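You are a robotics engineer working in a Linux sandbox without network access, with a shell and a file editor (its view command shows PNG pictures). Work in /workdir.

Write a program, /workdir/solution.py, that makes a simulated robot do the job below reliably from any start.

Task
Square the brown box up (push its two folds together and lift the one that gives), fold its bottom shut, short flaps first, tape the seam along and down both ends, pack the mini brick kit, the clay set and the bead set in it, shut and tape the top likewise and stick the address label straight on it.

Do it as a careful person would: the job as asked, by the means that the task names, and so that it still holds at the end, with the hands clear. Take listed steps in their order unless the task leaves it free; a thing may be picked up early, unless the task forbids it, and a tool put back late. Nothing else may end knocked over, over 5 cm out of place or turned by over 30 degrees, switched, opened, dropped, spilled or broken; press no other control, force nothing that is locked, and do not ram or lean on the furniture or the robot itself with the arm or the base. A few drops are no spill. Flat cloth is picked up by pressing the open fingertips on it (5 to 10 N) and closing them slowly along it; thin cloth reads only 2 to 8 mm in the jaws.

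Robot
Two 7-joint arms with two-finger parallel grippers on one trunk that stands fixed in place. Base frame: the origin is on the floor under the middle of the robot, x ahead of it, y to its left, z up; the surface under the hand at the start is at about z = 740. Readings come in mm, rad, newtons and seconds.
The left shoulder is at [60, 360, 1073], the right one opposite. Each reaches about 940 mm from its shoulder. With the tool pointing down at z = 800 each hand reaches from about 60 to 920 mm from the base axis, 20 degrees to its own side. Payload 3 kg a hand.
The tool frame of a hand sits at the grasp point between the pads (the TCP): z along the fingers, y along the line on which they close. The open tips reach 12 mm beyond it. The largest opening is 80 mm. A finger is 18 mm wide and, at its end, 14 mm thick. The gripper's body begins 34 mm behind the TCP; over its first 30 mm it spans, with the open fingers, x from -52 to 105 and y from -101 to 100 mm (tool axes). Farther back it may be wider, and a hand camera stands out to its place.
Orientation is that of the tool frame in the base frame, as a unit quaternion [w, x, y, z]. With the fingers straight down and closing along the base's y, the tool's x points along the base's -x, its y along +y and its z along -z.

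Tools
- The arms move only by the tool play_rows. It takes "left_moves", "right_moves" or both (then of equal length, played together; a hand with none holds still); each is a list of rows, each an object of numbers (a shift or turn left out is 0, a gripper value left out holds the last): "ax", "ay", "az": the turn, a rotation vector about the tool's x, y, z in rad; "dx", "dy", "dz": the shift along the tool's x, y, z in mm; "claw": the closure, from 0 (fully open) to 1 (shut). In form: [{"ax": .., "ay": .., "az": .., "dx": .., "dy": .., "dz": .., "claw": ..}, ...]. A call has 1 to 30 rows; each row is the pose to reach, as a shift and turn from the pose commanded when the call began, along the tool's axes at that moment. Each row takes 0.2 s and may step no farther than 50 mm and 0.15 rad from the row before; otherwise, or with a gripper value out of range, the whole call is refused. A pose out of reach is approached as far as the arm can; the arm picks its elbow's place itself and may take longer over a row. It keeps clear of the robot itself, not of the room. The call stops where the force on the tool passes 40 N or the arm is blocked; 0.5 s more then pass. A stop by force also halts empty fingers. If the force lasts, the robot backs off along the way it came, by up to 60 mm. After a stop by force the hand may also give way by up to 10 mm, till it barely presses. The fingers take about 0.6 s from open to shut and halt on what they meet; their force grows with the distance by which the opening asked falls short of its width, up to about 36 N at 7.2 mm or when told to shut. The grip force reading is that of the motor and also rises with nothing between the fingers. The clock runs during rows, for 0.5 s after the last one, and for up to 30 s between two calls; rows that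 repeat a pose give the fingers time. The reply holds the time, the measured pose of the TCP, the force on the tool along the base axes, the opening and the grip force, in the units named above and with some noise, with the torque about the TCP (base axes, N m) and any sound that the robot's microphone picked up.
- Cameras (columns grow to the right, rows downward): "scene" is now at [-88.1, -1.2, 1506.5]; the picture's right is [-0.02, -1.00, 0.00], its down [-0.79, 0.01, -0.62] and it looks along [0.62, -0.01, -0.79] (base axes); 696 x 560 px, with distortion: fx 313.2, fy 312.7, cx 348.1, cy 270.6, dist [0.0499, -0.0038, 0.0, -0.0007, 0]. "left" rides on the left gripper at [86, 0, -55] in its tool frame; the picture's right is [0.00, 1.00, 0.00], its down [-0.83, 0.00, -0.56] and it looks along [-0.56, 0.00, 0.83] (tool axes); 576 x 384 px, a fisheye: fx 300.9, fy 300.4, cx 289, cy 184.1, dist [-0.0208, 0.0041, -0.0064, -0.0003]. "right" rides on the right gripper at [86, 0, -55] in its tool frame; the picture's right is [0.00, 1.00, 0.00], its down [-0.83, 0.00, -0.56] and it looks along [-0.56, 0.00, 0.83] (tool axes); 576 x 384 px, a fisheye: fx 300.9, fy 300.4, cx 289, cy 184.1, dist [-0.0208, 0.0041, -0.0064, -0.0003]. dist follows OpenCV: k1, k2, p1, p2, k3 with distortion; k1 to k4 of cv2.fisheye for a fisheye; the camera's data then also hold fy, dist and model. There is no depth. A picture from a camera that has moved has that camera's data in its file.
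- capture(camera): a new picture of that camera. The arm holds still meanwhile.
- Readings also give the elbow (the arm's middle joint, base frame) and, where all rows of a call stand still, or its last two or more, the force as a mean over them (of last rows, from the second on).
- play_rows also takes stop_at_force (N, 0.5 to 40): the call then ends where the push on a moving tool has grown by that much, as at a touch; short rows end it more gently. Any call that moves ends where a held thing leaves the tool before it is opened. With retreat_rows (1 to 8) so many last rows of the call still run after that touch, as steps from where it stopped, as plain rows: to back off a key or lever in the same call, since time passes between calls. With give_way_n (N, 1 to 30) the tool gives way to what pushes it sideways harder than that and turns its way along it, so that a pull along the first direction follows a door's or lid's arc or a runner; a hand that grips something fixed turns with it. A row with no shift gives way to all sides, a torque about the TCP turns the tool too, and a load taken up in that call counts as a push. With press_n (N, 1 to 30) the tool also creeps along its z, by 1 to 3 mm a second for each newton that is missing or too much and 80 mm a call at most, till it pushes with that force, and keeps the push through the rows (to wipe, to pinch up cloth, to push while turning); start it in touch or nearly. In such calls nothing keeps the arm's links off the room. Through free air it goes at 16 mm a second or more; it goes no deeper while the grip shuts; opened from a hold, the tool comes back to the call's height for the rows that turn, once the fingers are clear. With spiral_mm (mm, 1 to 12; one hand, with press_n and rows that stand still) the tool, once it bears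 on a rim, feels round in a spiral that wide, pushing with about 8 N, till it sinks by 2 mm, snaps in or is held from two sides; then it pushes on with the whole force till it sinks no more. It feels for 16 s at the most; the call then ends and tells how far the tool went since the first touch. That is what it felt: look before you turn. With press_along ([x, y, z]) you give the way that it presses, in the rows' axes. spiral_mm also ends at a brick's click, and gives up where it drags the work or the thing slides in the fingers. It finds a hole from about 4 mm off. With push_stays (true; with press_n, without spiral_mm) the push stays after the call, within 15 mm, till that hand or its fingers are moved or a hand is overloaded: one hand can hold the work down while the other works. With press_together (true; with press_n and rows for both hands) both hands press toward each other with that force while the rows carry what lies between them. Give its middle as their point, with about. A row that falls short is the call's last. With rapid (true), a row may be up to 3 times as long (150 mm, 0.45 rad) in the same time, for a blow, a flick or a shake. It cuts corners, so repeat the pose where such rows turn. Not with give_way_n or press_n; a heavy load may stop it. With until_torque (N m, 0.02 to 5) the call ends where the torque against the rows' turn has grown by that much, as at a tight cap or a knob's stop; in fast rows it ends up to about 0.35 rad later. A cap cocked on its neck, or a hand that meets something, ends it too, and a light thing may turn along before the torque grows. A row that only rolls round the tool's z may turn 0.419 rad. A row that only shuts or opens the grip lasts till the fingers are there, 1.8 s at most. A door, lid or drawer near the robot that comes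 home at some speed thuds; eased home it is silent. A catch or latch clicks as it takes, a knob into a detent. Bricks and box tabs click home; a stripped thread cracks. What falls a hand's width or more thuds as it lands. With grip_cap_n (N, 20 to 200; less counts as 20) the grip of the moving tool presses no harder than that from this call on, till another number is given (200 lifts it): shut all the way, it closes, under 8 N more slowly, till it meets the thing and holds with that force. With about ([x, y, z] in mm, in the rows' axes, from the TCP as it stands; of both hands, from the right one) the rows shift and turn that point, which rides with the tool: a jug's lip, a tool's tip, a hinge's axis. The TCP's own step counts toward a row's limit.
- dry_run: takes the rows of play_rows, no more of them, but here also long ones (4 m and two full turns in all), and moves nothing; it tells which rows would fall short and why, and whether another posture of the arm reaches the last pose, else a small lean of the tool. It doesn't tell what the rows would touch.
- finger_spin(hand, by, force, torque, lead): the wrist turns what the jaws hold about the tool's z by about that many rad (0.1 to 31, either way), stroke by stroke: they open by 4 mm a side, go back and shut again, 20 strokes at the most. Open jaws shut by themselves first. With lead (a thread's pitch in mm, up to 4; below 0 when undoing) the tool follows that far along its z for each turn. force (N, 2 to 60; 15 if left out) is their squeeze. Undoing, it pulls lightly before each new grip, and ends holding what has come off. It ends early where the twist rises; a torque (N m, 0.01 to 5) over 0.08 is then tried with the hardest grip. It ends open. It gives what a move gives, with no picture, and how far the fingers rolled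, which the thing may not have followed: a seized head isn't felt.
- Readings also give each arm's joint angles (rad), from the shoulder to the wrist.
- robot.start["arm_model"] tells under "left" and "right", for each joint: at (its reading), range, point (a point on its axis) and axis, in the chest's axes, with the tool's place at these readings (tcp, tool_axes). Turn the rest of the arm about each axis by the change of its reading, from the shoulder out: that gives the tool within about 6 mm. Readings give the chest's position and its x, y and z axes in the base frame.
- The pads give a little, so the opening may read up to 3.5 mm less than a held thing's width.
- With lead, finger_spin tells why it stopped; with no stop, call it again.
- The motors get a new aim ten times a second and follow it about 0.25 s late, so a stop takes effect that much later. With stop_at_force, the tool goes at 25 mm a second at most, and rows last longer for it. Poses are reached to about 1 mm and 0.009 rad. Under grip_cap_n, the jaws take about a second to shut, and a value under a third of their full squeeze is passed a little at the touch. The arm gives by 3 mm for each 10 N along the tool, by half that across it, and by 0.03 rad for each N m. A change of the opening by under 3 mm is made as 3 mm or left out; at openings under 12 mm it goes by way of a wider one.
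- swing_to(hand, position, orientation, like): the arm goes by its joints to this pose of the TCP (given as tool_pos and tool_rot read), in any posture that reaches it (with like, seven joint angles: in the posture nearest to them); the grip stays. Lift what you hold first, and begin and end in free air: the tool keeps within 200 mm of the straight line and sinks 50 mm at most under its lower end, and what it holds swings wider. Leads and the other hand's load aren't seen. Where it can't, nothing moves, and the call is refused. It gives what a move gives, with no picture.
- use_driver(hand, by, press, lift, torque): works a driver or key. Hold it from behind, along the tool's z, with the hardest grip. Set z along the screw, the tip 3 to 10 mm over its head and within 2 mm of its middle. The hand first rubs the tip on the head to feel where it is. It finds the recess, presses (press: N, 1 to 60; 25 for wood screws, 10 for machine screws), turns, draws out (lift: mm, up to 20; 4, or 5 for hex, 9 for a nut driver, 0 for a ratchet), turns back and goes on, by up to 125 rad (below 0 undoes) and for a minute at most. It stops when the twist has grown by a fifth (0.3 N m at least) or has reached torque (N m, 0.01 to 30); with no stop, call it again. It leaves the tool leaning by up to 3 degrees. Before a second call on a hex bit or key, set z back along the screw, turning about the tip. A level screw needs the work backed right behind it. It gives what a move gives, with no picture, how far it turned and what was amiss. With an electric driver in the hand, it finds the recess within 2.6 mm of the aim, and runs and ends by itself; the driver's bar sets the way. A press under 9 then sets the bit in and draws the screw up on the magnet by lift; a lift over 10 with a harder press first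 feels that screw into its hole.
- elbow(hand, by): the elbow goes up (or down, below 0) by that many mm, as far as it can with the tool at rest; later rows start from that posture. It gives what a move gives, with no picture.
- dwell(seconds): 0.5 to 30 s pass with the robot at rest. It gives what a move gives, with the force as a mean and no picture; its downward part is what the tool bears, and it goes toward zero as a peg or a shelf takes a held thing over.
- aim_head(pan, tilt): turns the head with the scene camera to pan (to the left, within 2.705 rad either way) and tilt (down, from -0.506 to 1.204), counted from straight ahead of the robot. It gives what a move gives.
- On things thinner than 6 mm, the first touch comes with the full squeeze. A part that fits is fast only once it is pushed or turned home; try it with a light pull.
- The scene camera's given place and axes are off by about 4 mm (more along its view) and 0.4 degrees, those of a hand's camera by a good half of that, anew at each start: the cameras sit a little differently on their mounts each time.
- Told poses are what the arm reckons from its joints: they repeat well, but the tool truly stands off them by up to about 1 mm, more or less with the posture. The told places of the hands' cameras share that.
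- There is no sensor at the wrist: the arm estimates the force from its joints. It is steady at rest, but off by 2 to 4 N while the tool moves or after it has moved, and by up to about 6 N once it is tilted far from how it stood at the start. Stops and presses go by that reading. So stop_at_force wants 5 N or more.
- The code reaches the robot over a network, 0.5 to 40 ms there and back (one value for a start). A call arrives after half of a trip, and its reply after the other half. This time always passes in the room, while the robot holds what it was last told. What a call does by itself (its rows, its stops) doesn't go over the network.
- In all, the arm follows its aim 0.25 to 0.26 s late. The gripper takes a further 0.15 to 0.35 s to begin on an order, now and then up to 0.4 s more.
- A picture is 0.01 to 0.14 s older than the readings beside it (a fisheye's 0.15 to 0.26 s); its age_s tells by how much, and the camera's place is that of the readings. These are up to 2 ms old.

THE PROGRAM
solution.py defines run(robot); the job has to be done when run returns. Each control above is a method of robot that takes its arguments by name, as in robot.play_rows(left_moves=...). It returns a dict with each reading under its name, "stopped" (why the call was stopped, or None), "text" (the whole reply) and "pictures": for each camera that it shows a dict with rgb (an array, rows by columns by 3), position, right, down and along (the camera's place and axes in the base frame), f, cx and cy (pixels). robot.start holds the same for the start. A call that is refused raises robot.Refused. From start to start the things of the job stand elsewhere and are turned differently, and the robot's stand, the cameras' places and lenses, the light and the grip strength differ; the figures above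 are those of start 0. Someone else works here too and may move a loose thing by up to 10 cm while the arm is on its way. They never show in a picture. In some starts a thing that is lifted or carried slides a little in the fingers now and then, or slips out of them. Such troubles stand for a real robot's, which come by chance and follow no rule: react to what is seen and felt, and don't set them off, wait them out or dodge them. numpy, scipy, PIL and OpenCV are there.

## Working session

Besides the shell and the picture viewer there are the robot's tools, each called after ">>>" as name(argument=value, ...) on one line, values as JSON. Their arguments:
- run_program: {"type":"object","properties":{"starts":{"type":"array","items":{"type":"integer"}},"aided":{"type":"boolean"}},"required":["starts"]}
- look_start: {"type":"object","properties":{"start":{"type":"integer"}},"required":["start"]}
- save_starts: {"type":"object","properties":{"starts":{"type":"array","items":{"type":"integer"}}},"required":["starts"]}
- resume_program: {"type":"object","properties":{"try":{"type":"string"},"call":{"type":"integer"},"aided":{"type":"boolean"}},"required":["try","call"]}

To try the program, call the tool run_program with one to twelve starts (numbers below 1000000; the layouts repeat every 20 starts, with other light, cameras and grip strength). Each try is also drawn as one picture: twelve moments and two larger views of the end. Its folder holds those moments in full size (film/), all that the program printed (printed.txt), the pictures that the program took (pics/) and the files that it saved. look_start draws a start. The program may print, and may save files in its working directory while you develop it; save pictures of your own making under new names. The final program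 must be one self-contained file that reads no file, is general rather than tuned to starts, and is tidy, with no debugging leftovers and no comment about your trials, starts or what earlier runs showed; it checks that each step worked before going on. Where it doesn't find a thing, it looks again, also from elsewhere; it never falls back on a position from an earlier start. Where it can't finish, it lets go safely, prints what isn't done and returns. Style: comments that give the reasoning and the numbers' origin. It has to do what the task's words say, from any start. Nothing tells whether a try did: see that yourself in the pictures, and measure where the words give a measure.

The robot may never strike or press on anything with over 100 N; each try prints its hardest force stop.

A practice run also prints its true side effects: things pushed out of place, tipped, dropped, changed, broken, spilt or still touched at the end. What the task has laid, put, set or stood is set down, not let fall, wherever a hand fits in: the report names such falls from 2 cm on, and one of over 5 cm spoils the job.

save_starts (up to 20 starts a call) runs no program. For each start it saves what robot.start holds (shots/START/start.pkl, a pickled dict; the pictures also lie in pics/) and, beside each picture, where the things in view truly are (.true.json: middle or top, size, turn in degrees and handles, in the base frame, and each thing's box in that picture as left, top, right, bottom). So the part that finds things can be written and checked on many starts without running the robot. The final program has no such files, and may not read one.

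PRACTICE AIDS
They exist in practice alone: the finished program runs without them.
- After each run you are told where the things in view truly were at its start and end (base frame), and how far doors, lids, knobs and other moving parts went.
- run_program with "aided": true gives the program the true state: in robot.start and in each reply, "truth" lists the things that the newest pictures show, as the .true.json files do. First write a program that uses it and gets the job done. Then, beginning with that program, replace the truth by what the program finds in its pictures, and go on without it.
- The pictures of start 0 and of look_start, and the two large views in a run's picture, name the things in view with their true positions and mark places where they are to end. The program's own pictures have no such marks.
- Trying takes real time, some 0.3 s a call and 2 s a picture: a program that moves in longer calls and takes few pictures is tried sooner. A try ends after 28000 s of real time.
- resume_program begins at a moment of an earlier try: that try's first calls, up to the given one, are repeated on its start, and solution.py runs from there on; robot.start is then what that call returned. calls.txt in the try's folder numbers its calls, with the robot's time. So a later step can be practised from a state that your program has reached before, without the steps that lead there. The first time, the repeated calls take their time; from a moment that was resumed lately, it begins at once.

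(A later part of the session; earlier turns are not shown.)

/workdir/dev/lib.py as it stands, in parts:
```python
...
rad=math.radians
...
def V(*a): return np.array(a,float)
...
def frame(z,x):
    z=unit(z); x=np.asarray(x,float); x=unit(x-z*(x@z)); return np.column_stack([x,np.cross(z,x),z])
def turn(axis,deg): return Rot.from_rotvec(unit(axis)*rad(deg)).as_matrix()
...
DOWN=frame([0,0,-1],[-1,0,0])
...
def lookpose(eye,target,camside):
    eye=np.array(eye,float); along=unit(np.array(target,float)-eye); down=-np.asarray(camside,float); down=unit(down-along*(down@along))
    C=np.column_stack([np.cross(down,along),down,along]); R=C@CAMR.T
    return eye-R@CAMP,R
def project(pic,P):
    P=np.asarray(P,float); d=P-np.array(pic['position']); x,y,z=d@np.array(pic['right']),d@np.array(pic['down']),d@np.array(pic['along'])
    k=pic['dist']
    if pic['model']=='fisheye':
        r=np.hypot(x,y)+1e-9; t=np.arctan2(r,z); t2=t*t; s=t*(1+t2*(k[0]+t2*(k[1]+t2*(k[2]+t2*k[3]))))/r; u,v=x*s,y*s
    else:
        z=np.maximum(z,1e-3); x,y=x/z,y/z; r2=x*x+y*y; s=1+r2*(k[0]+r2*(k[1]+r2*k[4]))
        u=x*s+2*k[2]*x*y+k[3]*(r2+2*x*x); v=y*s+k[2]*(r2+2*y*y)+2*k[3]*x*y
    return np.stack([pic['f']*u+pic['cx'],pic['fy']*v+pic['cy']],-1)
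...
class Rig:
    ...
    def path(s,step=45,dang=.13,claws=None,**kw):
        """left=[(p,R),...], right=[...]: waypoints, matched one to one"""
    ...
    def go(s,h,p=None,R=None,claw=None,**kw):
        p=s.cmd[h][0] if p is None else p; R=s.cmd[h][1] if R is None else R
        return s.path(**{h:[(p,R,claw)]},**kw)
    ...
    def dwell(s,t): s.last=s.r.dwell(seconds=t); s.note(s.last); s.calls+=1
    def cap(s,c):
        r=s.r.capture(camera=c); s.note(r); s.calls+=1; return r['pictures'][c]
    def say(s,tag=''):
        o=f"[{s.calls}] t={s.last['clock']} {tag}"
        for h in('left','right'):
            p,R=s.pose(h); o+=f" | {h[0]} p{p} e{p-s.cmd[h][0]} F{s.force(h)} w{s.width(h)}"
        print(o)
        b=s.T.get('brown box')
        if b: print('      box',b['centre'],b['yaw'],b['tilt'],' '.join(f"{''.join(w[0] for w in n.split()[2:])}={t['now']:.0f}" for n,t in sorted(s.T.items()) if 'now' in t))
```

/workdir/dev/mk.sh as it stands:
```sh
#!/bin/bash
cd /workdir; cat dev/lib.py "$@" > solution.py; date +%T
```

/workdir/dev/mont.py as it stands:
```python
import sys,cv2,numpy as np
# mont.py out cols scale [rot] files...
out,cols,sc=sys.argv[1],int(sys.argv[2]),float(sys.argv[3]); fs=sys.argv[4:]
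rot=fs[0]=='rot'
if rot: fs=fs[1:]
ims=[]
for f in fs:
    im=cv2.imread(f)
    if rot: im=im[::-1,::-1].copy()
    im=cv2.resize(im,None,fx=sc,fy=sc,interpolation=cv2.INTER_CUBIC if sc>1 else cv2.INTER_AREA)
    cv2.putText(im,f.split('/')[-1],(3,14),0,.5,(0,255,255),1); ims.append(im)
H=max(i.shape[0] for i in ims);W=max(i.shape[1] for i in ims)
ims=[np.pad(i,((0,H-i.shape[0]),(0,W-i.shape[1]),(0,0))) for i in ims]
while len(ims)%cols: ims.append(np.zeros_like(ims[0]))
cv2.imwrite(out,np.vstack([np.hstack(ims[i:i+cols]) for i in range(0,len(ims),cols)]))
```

>>> run_program(starts=[7])

```text
start 7: the program ran to its end; ended at 32 s after 26 calls; force stops 0; side effects: none; picture: runs/004_start7/film.png
truly, at the start (base frame, mm): brown box middle [470.0, -155.0, 742.0], turned -90.0 degrees; mini brick kit middle [314.0, 197.0, 760.0], turned 87.0 degrees; brown box inside top [425.0, -155.0, 828.0], turned -90.0 degrees; clay set middle [426.0, 196.0, 760.0], turned -67.0 degrees; bead set middle [692.0, -53.0, 757.0], turned 8.0 degrees; address label middle [570.0, 120.0, 815.0], turned -90.0 degrees; label feeder middle [596.0, 120.0, 777.0], turned -90.0 degrees; brown box back top flap middle [564.0, -325.0, 752.0], turned to 0.0 degrees (shut 90.0, open 0.0); brown box front top flap middle [564.0, -155.0, 742.0], turned to 0.0 degrees (shut 90.0, open 0.0); brown box left top flap middle [560.0, -120.0, 749.0], turned to 0.0 degrees (shut 90.0, open 0.0); brown box back wall middle [470.0, -325.0, 752.0], turned to 178.0 degrees (shut 90.0, open 0.0); brown box left wall middle [470.0, -120.0, 749.0], turned to 2.0 degrees (shut 90.0, open 0.0); brown box back bottom flap middle [376.0, -325.0, 752.0], turned to 0.0 degrees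 (shut 90.0, open 0.0); brown box front bottom flap middle [376.0, -155.0, 742.0], turned to 0.0 degrees (shut 90.0, open 0.0); brown box left bottom flap middle [380.0, -120.0, 749.0], turned to 0.0 degrees (shut 90.0, open 0.0); box leaflet middle [869.0, -260.0, 873.0], turned -90.0 degrees
truly, at the end (base frame, mm): brown box middle [470.0, -155.0, 742.0], turned -90.0 degrees; mini brick kit middle [314.0, 197.0, 760.0], turned 87.0 degrees; brown box inside top [425.0, -155.0, 828.0], turned -90.0 degrees; clay set middle [426.0, 196.0, 760.0], turned -67.0 degrees; bead set middle [692.0, -53.0, 757.0], turned 8.0 degrees; address label middle [570.0, 120.0, 815.0], turned -90.0 degrees; red tape gun middle [479.0, -596.0, 769.0], turned 10.0 degrees; brown box right wall middle [470.0, -360.0, 745.0], turned to 2.0 degrees (shut 90.0, open 0.0); brown box right bottom flap middle [380.0, -360.0, 745.0], turned to -0.0 degrees (shut 90.0, open 0.0); brown box back wall middle [470.0, -325.0, 752.0], turned to 178.0 degrees (shut 90.0, open 0.0); brown box right top flap middle [560.0, -360.0, 745.0], turned to -0.0 degrees (shut 90.0, open 0.0); brown box back bottom flap middle [376.0, -325.0, 752.0], turned to 0.0 degrees (shut 90.0, open 0.0); brown box back top flap middle [564.0, -325.0, 752.0], turned to 0.0 degrees (shut 90.0, open 0.0); label feeder middle [596.0, 120.0, 777.0], turned -90.0 degrees; brown box front bottom flap middle [376.0, -155.0, 742.0], turned to 0.0 degrees (shut 90.0, open 0.0); brown box front top flap middle [564.0, -155.0, 742.0], turned to 0.0 degrees (shut 90.0, open 0.0)
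truly, parts that move: brown box back top flap turns from 90 (shut) to 0 (open) degrees: 0 at the start, 0 to 0 on the way, 0 at the end; brown box front top flap turns from 90 (shut) to 0 (open) degrees: 0 at the start, 0 to 0 on the way, 0 at the end; brown box left top flap turns from 90 (shut) to 0 (open) degrees: 0 at the start, 0 to 0 on the way, 0 at the end; brown box back wall turns from 90 (shut) to 0 (open) degrees: 178 at the start, 178 to 178 on the way, 178 at the end; brown box left wall turns from 90 (shut) to 0 (open) degrees: 2 at the start, 2 to 2 on the way, 2 at the end; brown box back bottom flap turns from 90 (shut) to 0 (open) degrees: 0 at the start, 0 to 0 on the way, 0 at the end; brown box front bottom flap turns from 90 (shut) to 0 (open) degrees: 0 at the start, 0 to 0 on the way, 0 at the end; brown box left bottom flap turns from 90 (shut) to 0 (open) degrees: 0 at the start, 0 to 0 on the way, 0 at the end
[2] t=3.6  | l p[ 499.4  249.7 1049.7] e[-0.6 -0.3 -0.3] F[-0.9 -0.8  1.3] w80.1 | r p[ 519.  -596.4  935.3] e[-0.2 -0.4  0.1] F[-1.1 -0.3  0.7] w80.1
[4] t=5.5  | l p[ 499.6  249.5 1049.7] e[-0.4 -0.5 -0.3] F[-0.6 -1.2  0.2] w80.1 | r p[ 430.8 -611.8  835.5] e[ 0.3 -0.2  0.3] F[ 0.2 -0.8 -1.4] w80.1
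[6] t=7.0  | l p[ 499.6  249.6 1049.8] e[-0.4 -0.4 -0.2] F[ 0.1 -1.3  1.7] w80.1 | r p[ 631.9 -596.2  815.2] e[0.9 0.4 0. ] F[-1.7 -1.3 -0.1] w80.1
[8] t=7.9  | l p[ 499.8  249.5 1049.8] e[-0.2 -0.5 -0.2] F[-1.7 -0.5  0.4] w80.1 | r p[ 648.3 -606.2  795.3] e[ 0.4 -0.2  0.4] F[-2.8 -2.8 -1.2] w80.1
[ 593.9 -563.5  842.4]
[11] t=12.9  | l p[ 499.7  249.5 1049.7] e[-0.3 -0.5 -0.3] F[ 0.  -0.2 -0.4] w80.1 | r p[ 594.  -564.3  842.3] e[ 0.1 -0.8 -0.1] F[0.6 0.4 0.9] w80.1
[ 453.9 -529.5  854.1]
[13] t=14.4  | l p[ 499.7  249.7 1049.6] e[-0.3 -0.3 -0.4] F[ 0.1 -0.1  0.5] w80.1 | r p[ 453.6 -529.8  853.5] e[-0.3 -0.3 -0.6] F[-0.2 -0.5  1.2] w80.1
[ 623.9 -602.4  824.9]
[17] t=22.1  | l p[ 500.1  249.4 1049.7] e[ 0.1 -0.6 -0.3] F[-0.7 -0.4  1.4] w80.1 | r p[ 624.7 -603.2  825.1] e[ 0.8 -0.8  0.2] F[-0.5 -0.6 -0.3] w80.1
[ 507.3 -671.6  850.5]
[19] t=23.5  | l p[ 500.   249.6 1049.5] e[ 0.  -0.4 -0.5] F[-0.5 -1.4  0. ] w80.1 | r p[ 507.  -672.1  851. ] e[-0.3 -0.5  0.5] F[ 0.6 -1.7 -0.8] w80.1
[23] t=28.4  | l p[ 499.5  249.7 1049.7] e[-0.5 -0.3 -0.3] F[-0.7 -1.3  2.4] w80.1 | r p[ 623.1 -583.5  822.6] e[-0.  -0.6  0. ] F[-0.8 -1.1  0.8] w80.1
[ 470.  -428.5  789.5]
```

```bash
cd /workdir; D=$(ls -d runs/* | tail -1); echo $D; python3 dev/mont.py m.png 3 1.1 rot $(ls $D/pics/*_right.png | tail -n +2)
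```

```text
runs/004_start7
```

View /workdir/m.png

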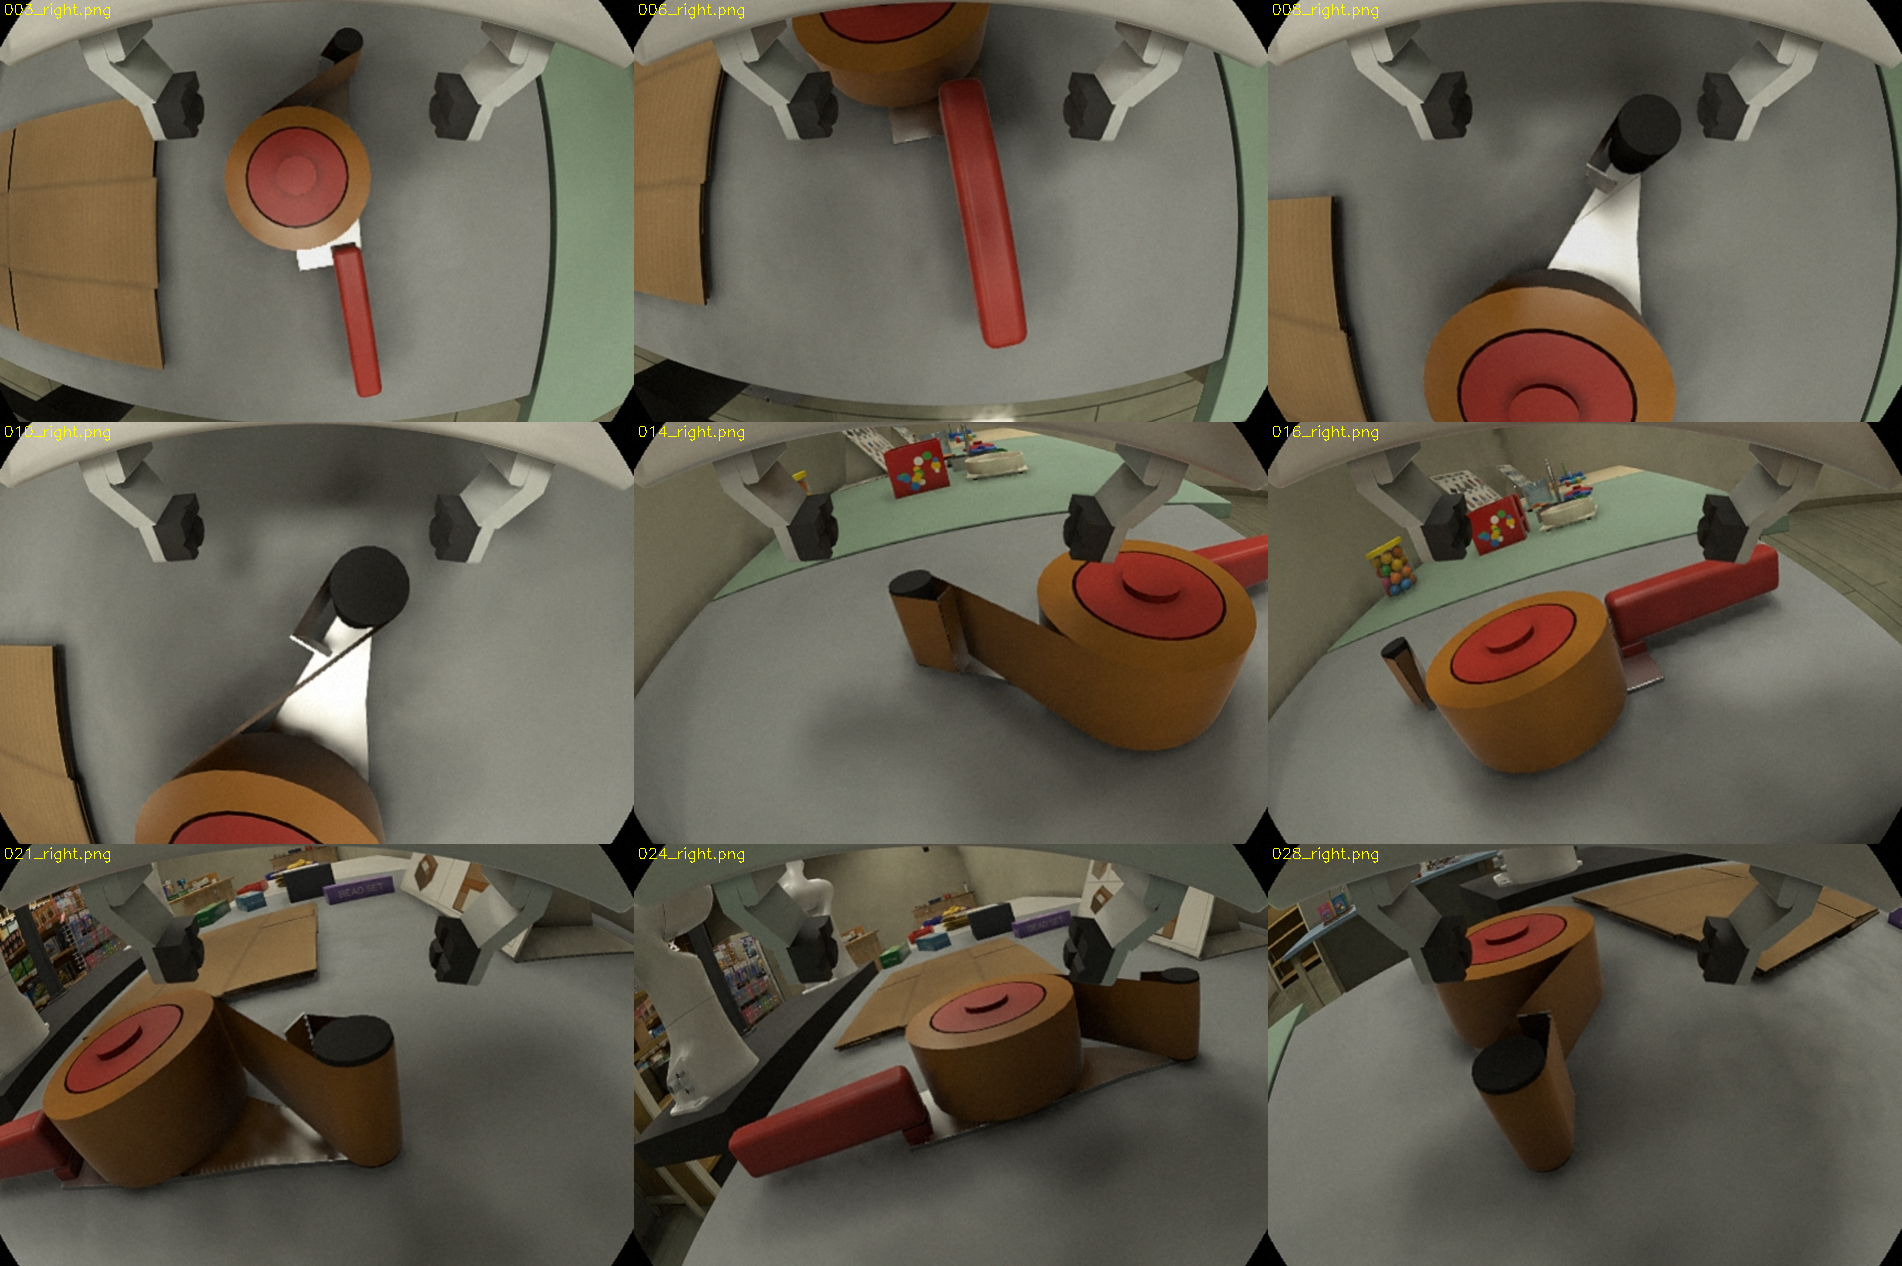

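```bash
cd /workdir; cat > dev/tools.py <<'EOF'
import sys,json,glob,os
sys.path.insert(0,'/workdir/dev')
from lib import *
def load(f):
    f=f[:-4] if f.endswith('.png') else f
    p=json.load(open(f+'.json')); p['rgb']=cv2.imread(f+'.png')[...,::-1].copy()
    for k in('position','right','down','along','dist'): p[k]=np.array(p[k],float)
    return p
def lastrun(): return sorted(glob.glob('/workdir/runs/*'))[-1]
def ortho(pic,O,U,W,ur,wr,res=.5,grid=10,gain=1.):
    u=np.arange(ur[0],ur[1],res); w=np.arange(wr[1],wr[0],-res)
    P=O+u[None,:,None]*U+w[:,None,None]*W; uv=project(pic,P).astype(np.float32)
    im=cv2.remap(pic['rgb'][...,::-1].copy(),uv[...,0],uv[...,1],cv2.INTER_CUBIC)
    im=np.clip(255*(im/255.)**(1/gain),0,255).astype(np.uint8)
    if grid:
        o=im.copy()
        for a in range(int(np.ceil(ur[0]/grid))*grid,int(ur[1]),grid):
            x=int(round((a-ur[0])/res)); cv2.line(o,(x,0),(x,im.shape[0]),(255,255,0),1)
            if a%(2*grid)==0: cv2.putText(im,str(a),(x+1,10),0,.35,(0,255,255)); cv2.putText(o,str(a),(x+1,10),0,.35,(0,255,255))
        for a in range(int(np.ceil(wr[0]/grid))*grid,int(wr[1]),grid):
            y=int(round((wr[1]-a)/res)); cv2.line(o,(0,y),(im.shape[1],y),(255,255,0),1)
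            if a%(2*grid)==0: cv2.putText(im,str(a),(0,y-1),0,.35,(0,255,255)); cv2.putText(o,str(a),(0,y-1),0,.35,(0,255,255))
        im=cv2.addWeighted(im,.8,o,.2,0)
    return im
def tile(ims,cols):
    H=max(i.shape[0] for i in ims);W=max(i.shape[1] for i in ims)
    ims=[np.pad(i,((0,H-i.shape[0]+2),(0,W-i.shape[1]+2),(0,0))) for i in ims]
    while len(ims)%cols: ims.append(np.zeros_like(ims[0]))
    return np.vstack([np.hstack(ims[i:i+cols]) for i in range(0,len(ims),cols)])
EOF
python3 - <<'EOF'
import sys; sys.path.insert(0,'dev')
from tools import *
G=V(479,-596,769); Rg=turn(Z,10); D='runs/004_start7/pics/'
a=[ortho(load(D+'003_right'),G+V(0,0,25),Rg@X,Rg@Y,(-170,170),(-75,75),.3,gain=1.5),
ortho(load(D+'006_right'),G+V(0,0,16),Rg@X,Rg@Y,(-170,170),(-75,75),.3,gain=1.5)]
b=[ortho(load(D+f),G+V(0,0,25),Rg@X,Rg@Y,(90,170),(-75,5),.15,gain=1.8) for f in('008_right','010_right')]
cv2.imwrite('m.png',tile(a+[tile(b,2)],1))
EOF
```

```text
(no output)
```

View /workdir/m.png

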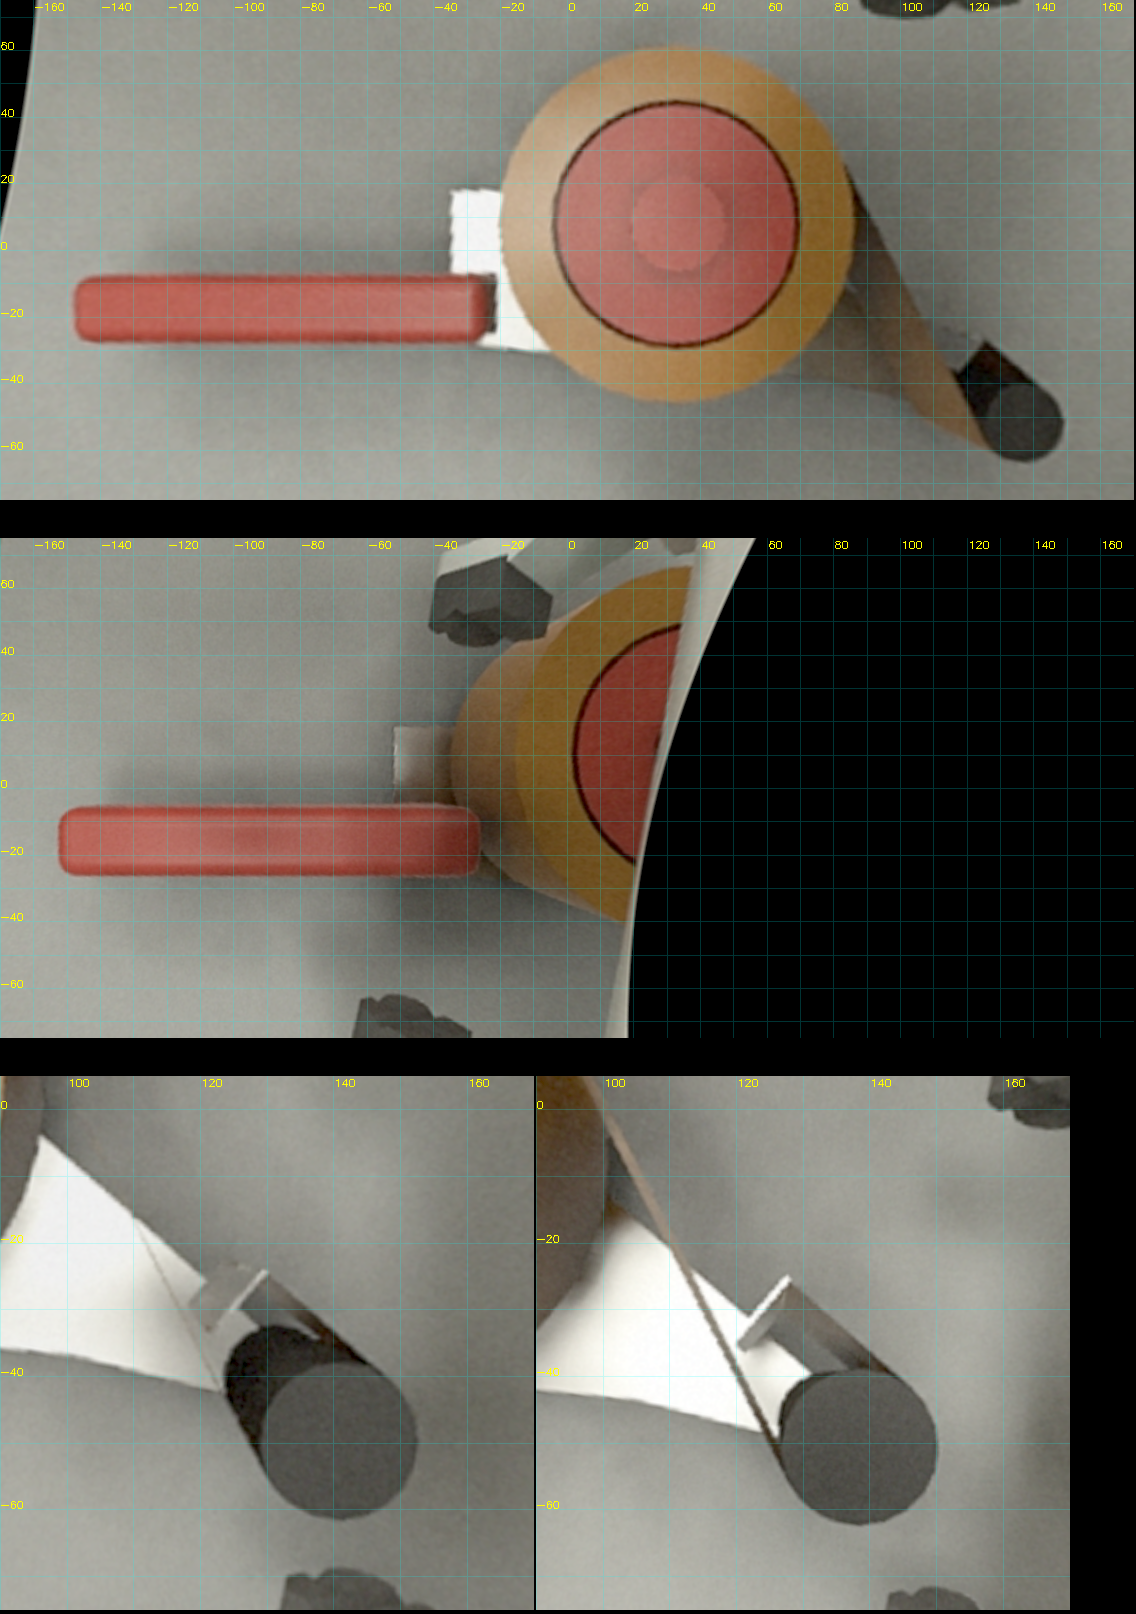

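```bash
cd /workdir; cat > dev/e2.py <<'EOF'
def run(robot):
    g=Rig(robot)
    # right hand hangs at a known pose, the left camera looks at it
    P=V(500,-100,950)
    g.path(left=[(V(500,300,1050),DOWN)],right=[(P,DOWN)])
    p,R=lookpose(V(500,190,990),V(500,-100,1010),-Z); p,R=lookpose(V(500,200,1060),V(500,-100,1000),Z+Y*.1)
    print(p,R); g.go('left',V(500,200,1000),turn(Z,-90)@DOWN); 
    g.go('left',V(500,150,930),frame(V(0,-1,-.2),Z)); g.say()
    p,R=lookpose(V(500,200,980),V(500,-100,980),Z)
    g.go('left',V(500,100,1000),frame(V(0,-1,.4),Z)); g.say(); g.cap('left')
    g.go('right',P,turn(Z,90)@DOWN); g.say(); g.cap('left')
    g.go('right',P,turn(Z,180-1)@DOWN,claw=1); g.say(); g.cap('left')
    g.go('right',P,turn(Z,90)@DOWN);g.say(); g.cap('left')
    g.go('right',V(500,-100,1030),frame(V(0,1,0),-X)); g.say(); g.cap('left')
EOF
dev/mk.sh dev/e2.py
```

```text
18:42:09
```

>>> run_program(starts=[7])

```text
start 7: the program ran to its end; ended at 24 s after 13 calls; force stops 0; side effects: none; picture: runs/005_start7/film.png
truly, at the start (base frame, mm): brown box middle [470.0, -155.0, 742.0], turned -90.0 degrees; mini brick kit middle [314.0, 197.0, 760.0], turned 87.0 degrees; brown box inside top [425.0, -155.0, 828.0], turned -90.0 degrees; clay set middle [426.0, 196.0, 760.0], turned -67.0 degrees; bead set middle [692.0, -53.0, 757.0], turned 8.0 degrees; address label middle [570.0, 120.0, 815.0], turned -90.0 degrees; label feeder middle [596.0, 120.0, 777.0], turned -90.0 degrees; brown box back top flap middle [564.0, -325.0, 752.0], turned to 0.0 degrees (shut 90.0, open 0.0); brown box front top flap middle [564.0, -155.0, 742.0], turned to 0.0 degrees (shut 90.0, open 0.0); brown box left top flap middle [560.0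, -120.0, 749.0], turned to 0.0 degrees (shut 90.0, open 0.0); brown box back wall middle [470.0, -325.0, 752.0], turned to 178.0 degrees (shut 90.0, open 0.0); brown box left wall middle [470.0, -120.0, 749.0], turned to 2.0 degrees (shut 90.0, open 0.0); brown box back bottom flap middle [376.0, -325.0, 752.0], turned to 0.0 degrees (shut 90.0, open 0.0); brown box front bottom flap middle [376.0, -155.0, 742.0], turned to 0.0 degrees (shut 90.0, open 0.0); brown box left bottom flap middle [380.0, -120.0, 749.0], turned to 0.0 degrees (shut 90.0, open 0.0); box leaflet middle [869.0, -260.0, 873.0], turned -90.0 degrees
truly, at the end (base frame, mm): mini brick kit middle [314.0, 197.0, 760.0], turned 87.0 degrees; brown box inside top [425.0, -155.0, 828.0], turned -90.0 degrees; clay set middle [426.0, 196.0, 760.0], turned -67.0 degrees; bead set middle [692.0, -53.0, 757.0], turned 8.0 degrees; address label middle [570.0, 120.0, 815.0], turned -90.0 degrees; label feeder middle [596.0, 120.0, 777.0], turned -90.0 degrees; brown box left wall middle [470.0, -120.0, 749.0], turned to 2.0 degrees (shut 90.0, open 0.0); brown box left top flap middle [560.0, -120.0, 749.0], turned to 0.0 degrees (shut 90.0, open 0.0); brown box front top flap middle [564.0, -155.0, 742.0], turned to 0.0 degrees (shut 90.0, open 0.0); brown box left bottom flap middle [380.0, -120.0, 749.0], turned to 0.0 degrees (shut 90.0, open 0.0); brown box front bottom flap middle [376.0, -155.0, 742.0], turned to 0.0 degrees (shut 90.0, open 0.0); brown box back wall middle [470.0, -325.0, 752.0], turned to 178.0 degrees (shut 90.0, open 0.0); brown box back top flap middle [564.0, -325.0, 752.0], turned to 0.0 degrees (shut 90.0, open 0.0); brown box back bottom flap middle [376.0, -325.0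, 752.0], turned to 0.0 degrees (shut 90.0, open 0.0); box leaflet middle [869.0, -260.0, 873.0], turned -90.0 degrees
truly, parts that move: brown box back top flap turns from 90 (shut) to 0 (open) degrees: 0 at the start, 0 to 0 on the way, 0 at the end; brown box front top flap turns from 90 (shut) to 0 (open) degrees: 0 at the start, 0 to 0 on the way, 0 at the end; brown box left top flap turns from 90 (shut) to 0 (open) degrees: 0 at the start, 0 to 0 on the way, 0 at the end; brown box back wall turns from 90 (shut) to 0 (open) degrees: 178 at the start, 178 to 178 on the way, 178 at the end; brown box left wall turns from 90 (shut) to 0 (open) degrees: 2 at the start, 2 to 2 on the way, 2 at the end; brown box back bottom flap turns from 90 (shut) to 0 (open) degrees: 0 at the start, 0 to 0 on the way, 0 at the end; brown box front bottom flap turns from 90 (shut) to 0 (open) degrees: 0 at the start, 0 to 0 on the way, 0 at the end; brown box left bottom flap turns from 90 (shut) to 0 (open) degrees: 0 at the start, 0 to 0 on the way, 0 at the end
[ 500.   115.9 1002.2] [[ 0.  -1.   0. ]
 [ 0.4  0.  -0.9]
 [ 0.9  0.   0.4]]
[3] t=9.9  | l p[499.9 150.1 929.3] e[-0.1  0.1 -0.7] F[1.5 1.2 2. ] w80.1 | r p[ 499.6 -100.2  950. ] e[-0.4 -0.2  0. ] F[-0.4 -1.   0.6] w80.1
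[4] t=11.4  | l p[ 500.5  100.8 1000.4] e[0.5 0.8 0.4] F[ 1.2 -1.2  3.5] w80.1 | r p[ 499.5 -100.2  950. ] e[-0.5 -0.2  0. ] F[-0.6  0.1  0. ] w80.1
[6] t=14.6  | l p[500.1 100.2 999.9] e[ 0.1  0.2 -0.1] F[ 1.8 -3.   2.8] w80.1 | r p[ 499.6 -100.7  949.8] e[-0.4 -0.7 -0.2] F[-1.5 -0.7  0.4] w80.1
[8] t=17.5  | l p[500.1 100.2 999.9] e[ 0.1  0.2 -0.1] F[ 1.9 -3.   2.7] w80.1 | r p[ 499.7 -100.6  949.7] e[-0.3 -0.6 -0.3] F[-0.1 -0.6  0.1] w0.0
[10] t=20.4  | l p[500.1 100.2 999.9] e[ 0.1  0.2 -0.1] F[ 1.8 -3.   2.7] w80.1 | r p[ 499.7 -100.1  949.9] e[-0.3 -0.1 -0.1] F[-1.3 -1.  -0.3] w0.0
[12] t=24.3  | l p[500.1 100.2 999.9] e[ 0.1  0.2 -0.1] F[ 1.4 -2.   1.1] w80.1 | r p[ 500.  -100.4 1030.3] e[ 0.  -0.4  0.3] F[-0.7 -1.7 -4. ] w0.0
```

```bash
cd /workdir; D=$(ls -d runs/* | tail -1); echo $D; python3 dev/mont.py m.png 3 1.1 rot $(ls $D/pics/*_left.png | tail -n +2)
```

```text
runs/005_start7
```

View /workdir/m.png

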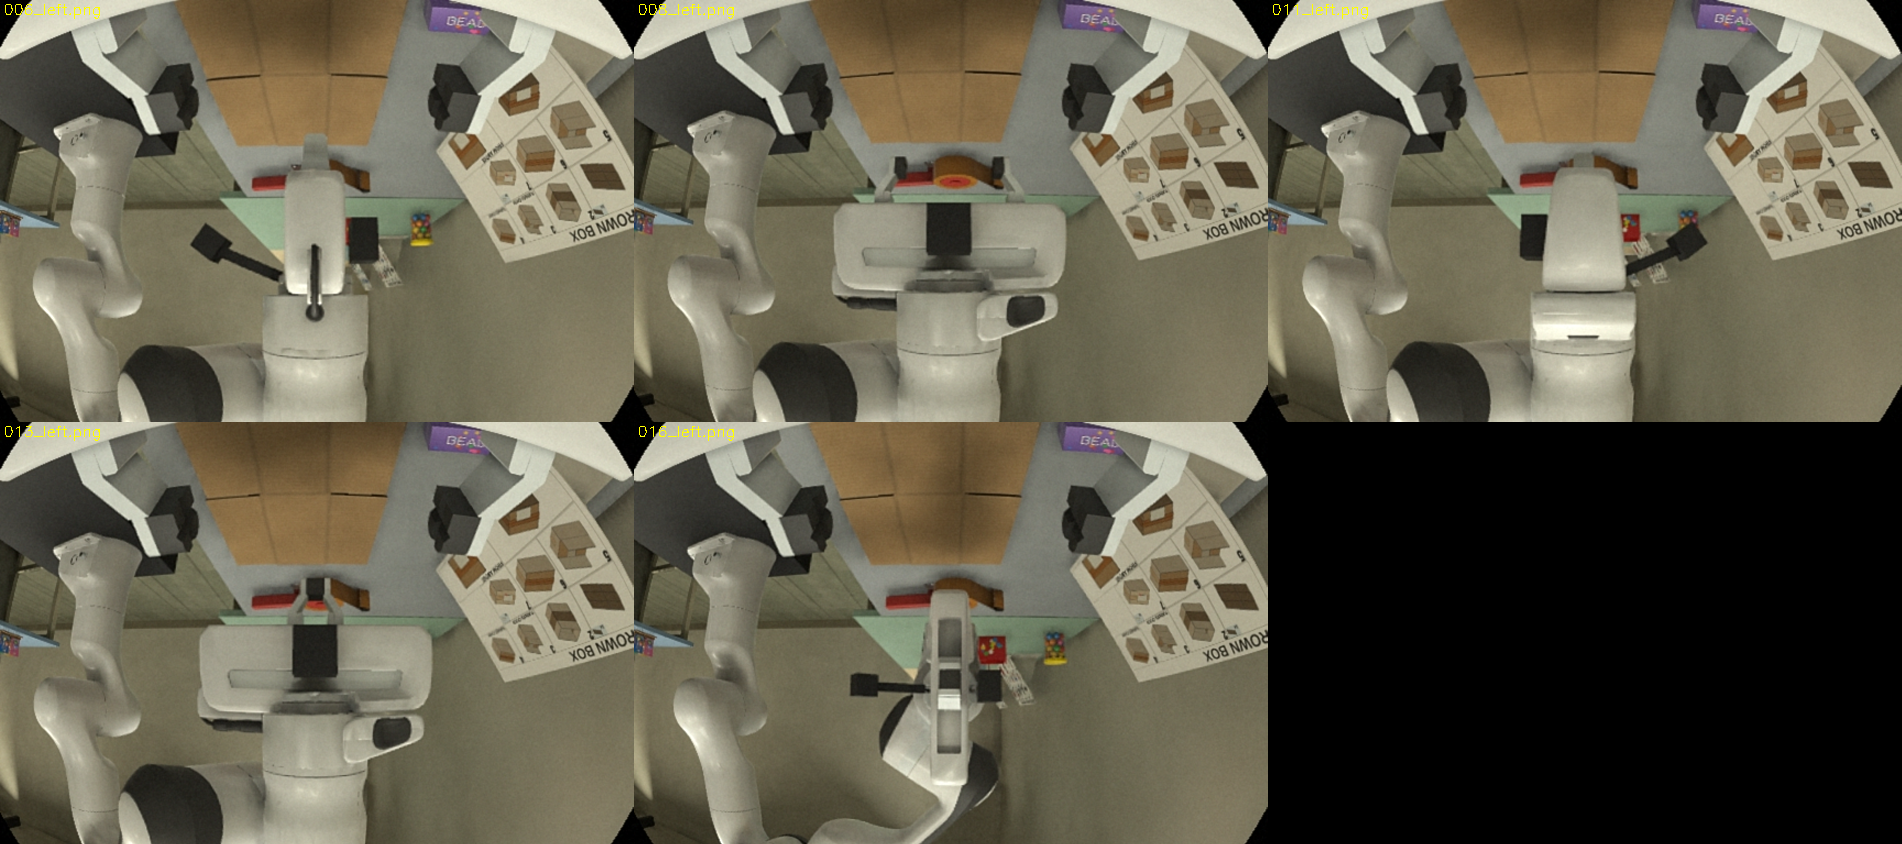

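```bash
cd /workdir; python3 - <<'EOF'
import sys; sys.path.insert(0,'dev')
from tools import *
D='runs/005_start7/pics/'; P=V(499.7,-100.3,950)
a=[ortho(load(D+'006_left'),P,-X,Z,(-130,130),(-30,220),.4,gain=1.3),ortho(load(D+'008_left'),P,-X,Z,(-130,130),(-30,220),.4,gain=1.3),ortho(load(D+'013_left'),P,-X,Z,(-130,130),(-30,220),.4,gain=1.3),
ortho(load(D+'016_left'),V(500,-100-55,1030),-X,Z,(-130,130),(-125,125),.4,gain=1.3)]
cv2.imwrite('m.png',tile(a,2))
EOF
```

```text
(no output)
```

View /workdir/m.png

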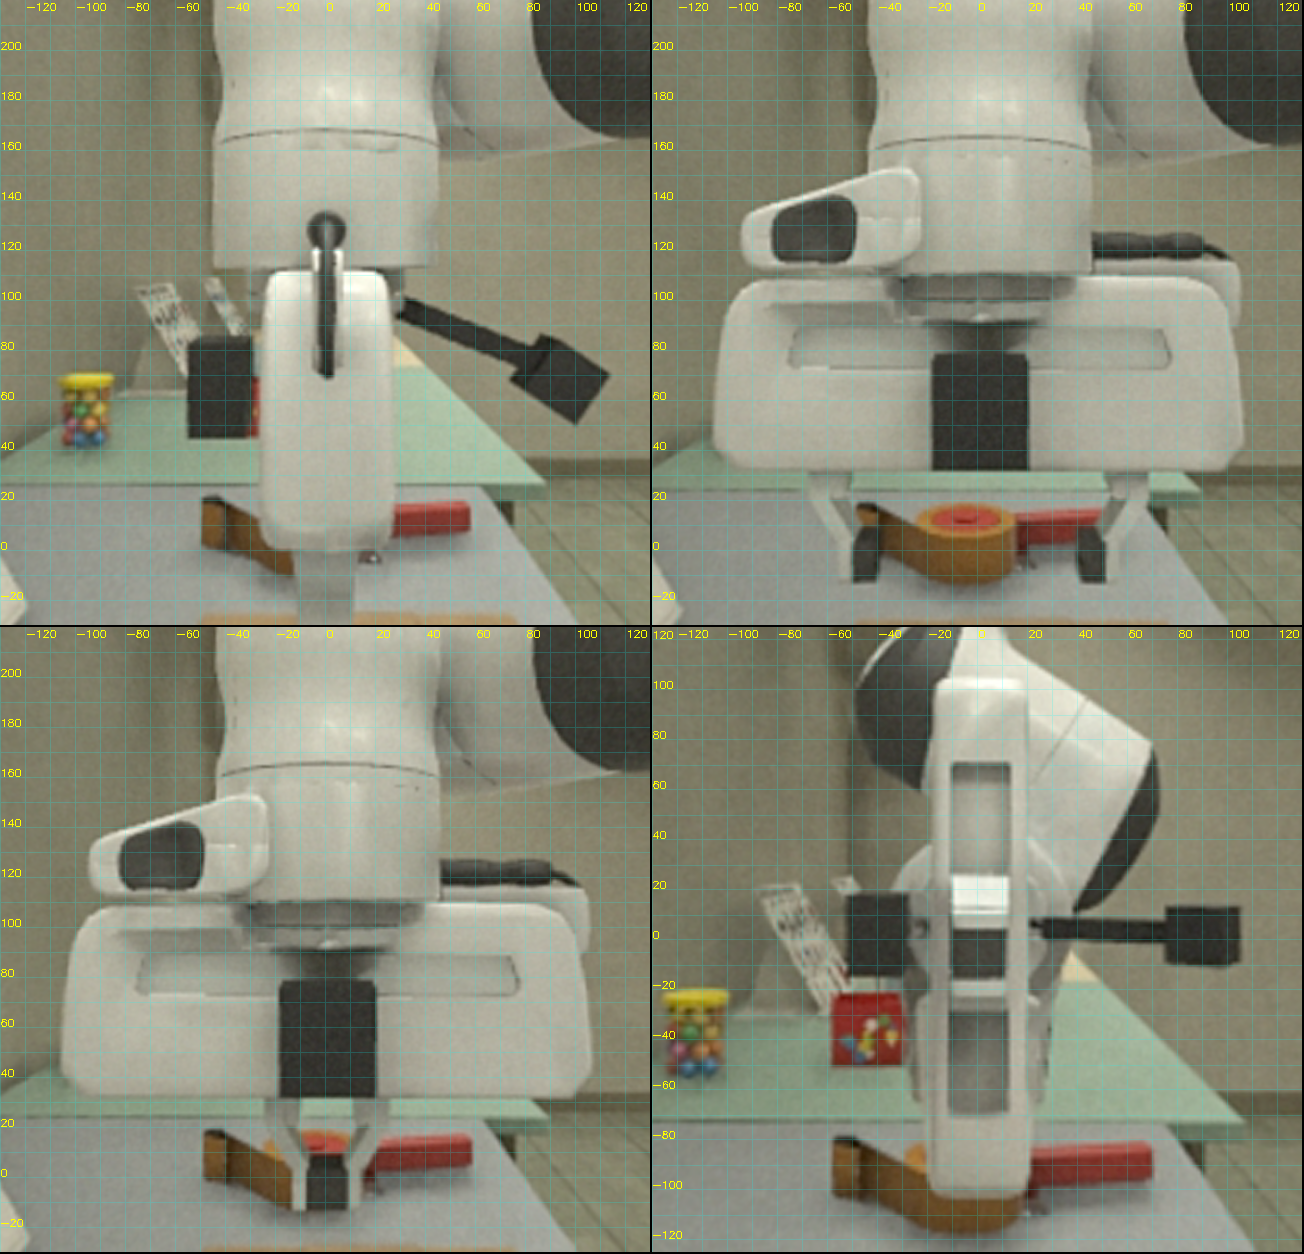

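```bash
cd /workdir; cat > dev/e3.py <<'EOF'
def run(robot):
    g=Rig(robot); O=V(470,-155,740); U=Y; Vv=X
    B=lambda u,v,w:O+u*U+v*Vv+w*Z
    def lean(d,t):  # fingers down, leaning t deg toward horizontal direction d, camera behind
        return frame(-Z*math.cos(rad(t))+d*math.sin(rad(t)),-d)
    edge=V(-9,0,12)
    at=lambda P,R,pt=edge:(P-R@pt,R)
    RL=lean(-U,25); RR=lean(U,25)
    g.path(left=[at(B(135,0,150),RL)+(.4,)],right=[at(B(-305,0,150),RR)+(.4,)])
    g.path(left=[at(B(135,0,20),RL)],right=[at(B(-305,0,20),RR)])
    g.path(left=[at(B(135,0,2),RL)],right=[at(B(-305,0,2),RR)],step=6); g.say('down')
    g.cap('left'); g.cap('right')
    g.path(left=[at(B(124,0,2),RL)],right=[at(B(-292,0,2),RR)],step=3); g.say('near')
    for u in(-289,-286,-283):
        g.path(right=[at(B(u,0,2),RR)],step=2); g.say(f'u {u}')
    def arc(th):
        r=172; F=B(-120-r*math.cos(rad(th))-1,0,3+r*math.sin(rad(th)))
        if th<65: return at(F+RR[:,2]*min(12,3+th*1.5),RR)
        return at(B(-120-160*math.cos(rad(th))-2*math.sin(rad(th)),0,3+160*math.sin(rad(th))),RR)
    for a,b in((4,10),(10,20),(20,40),(40,60),(60,75)):
        g.path(right=[arc(t) for t in np.linspace(a,b,8)]); g.dwell(.5); g.say(f'th {b}')
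    g.cap('scene')
    RL2=lean(-U,45)
    g.path(left=[at(B(122,0,30),RL2)],step=6); g.say('left up')
    for a,b in((75,90),):
        g.path(right=[arc(t) for t in np.linspace(a,b,8)]); g.dwell(.5); g.say(f'th {b}')
    g.cap('scene')
    g.path(right=[arc(t) for t in np.linspace(90,60,8)]); g.dwell(1); g.say('back')
    g.path(right=[arc(t) for t in np.linspace(60,30,8)]); g.dwell(1); g.say('back')
    g.cap('scene')
EOF
dev/mk.sh dev/e3.py
```

```text
18:44:11
```

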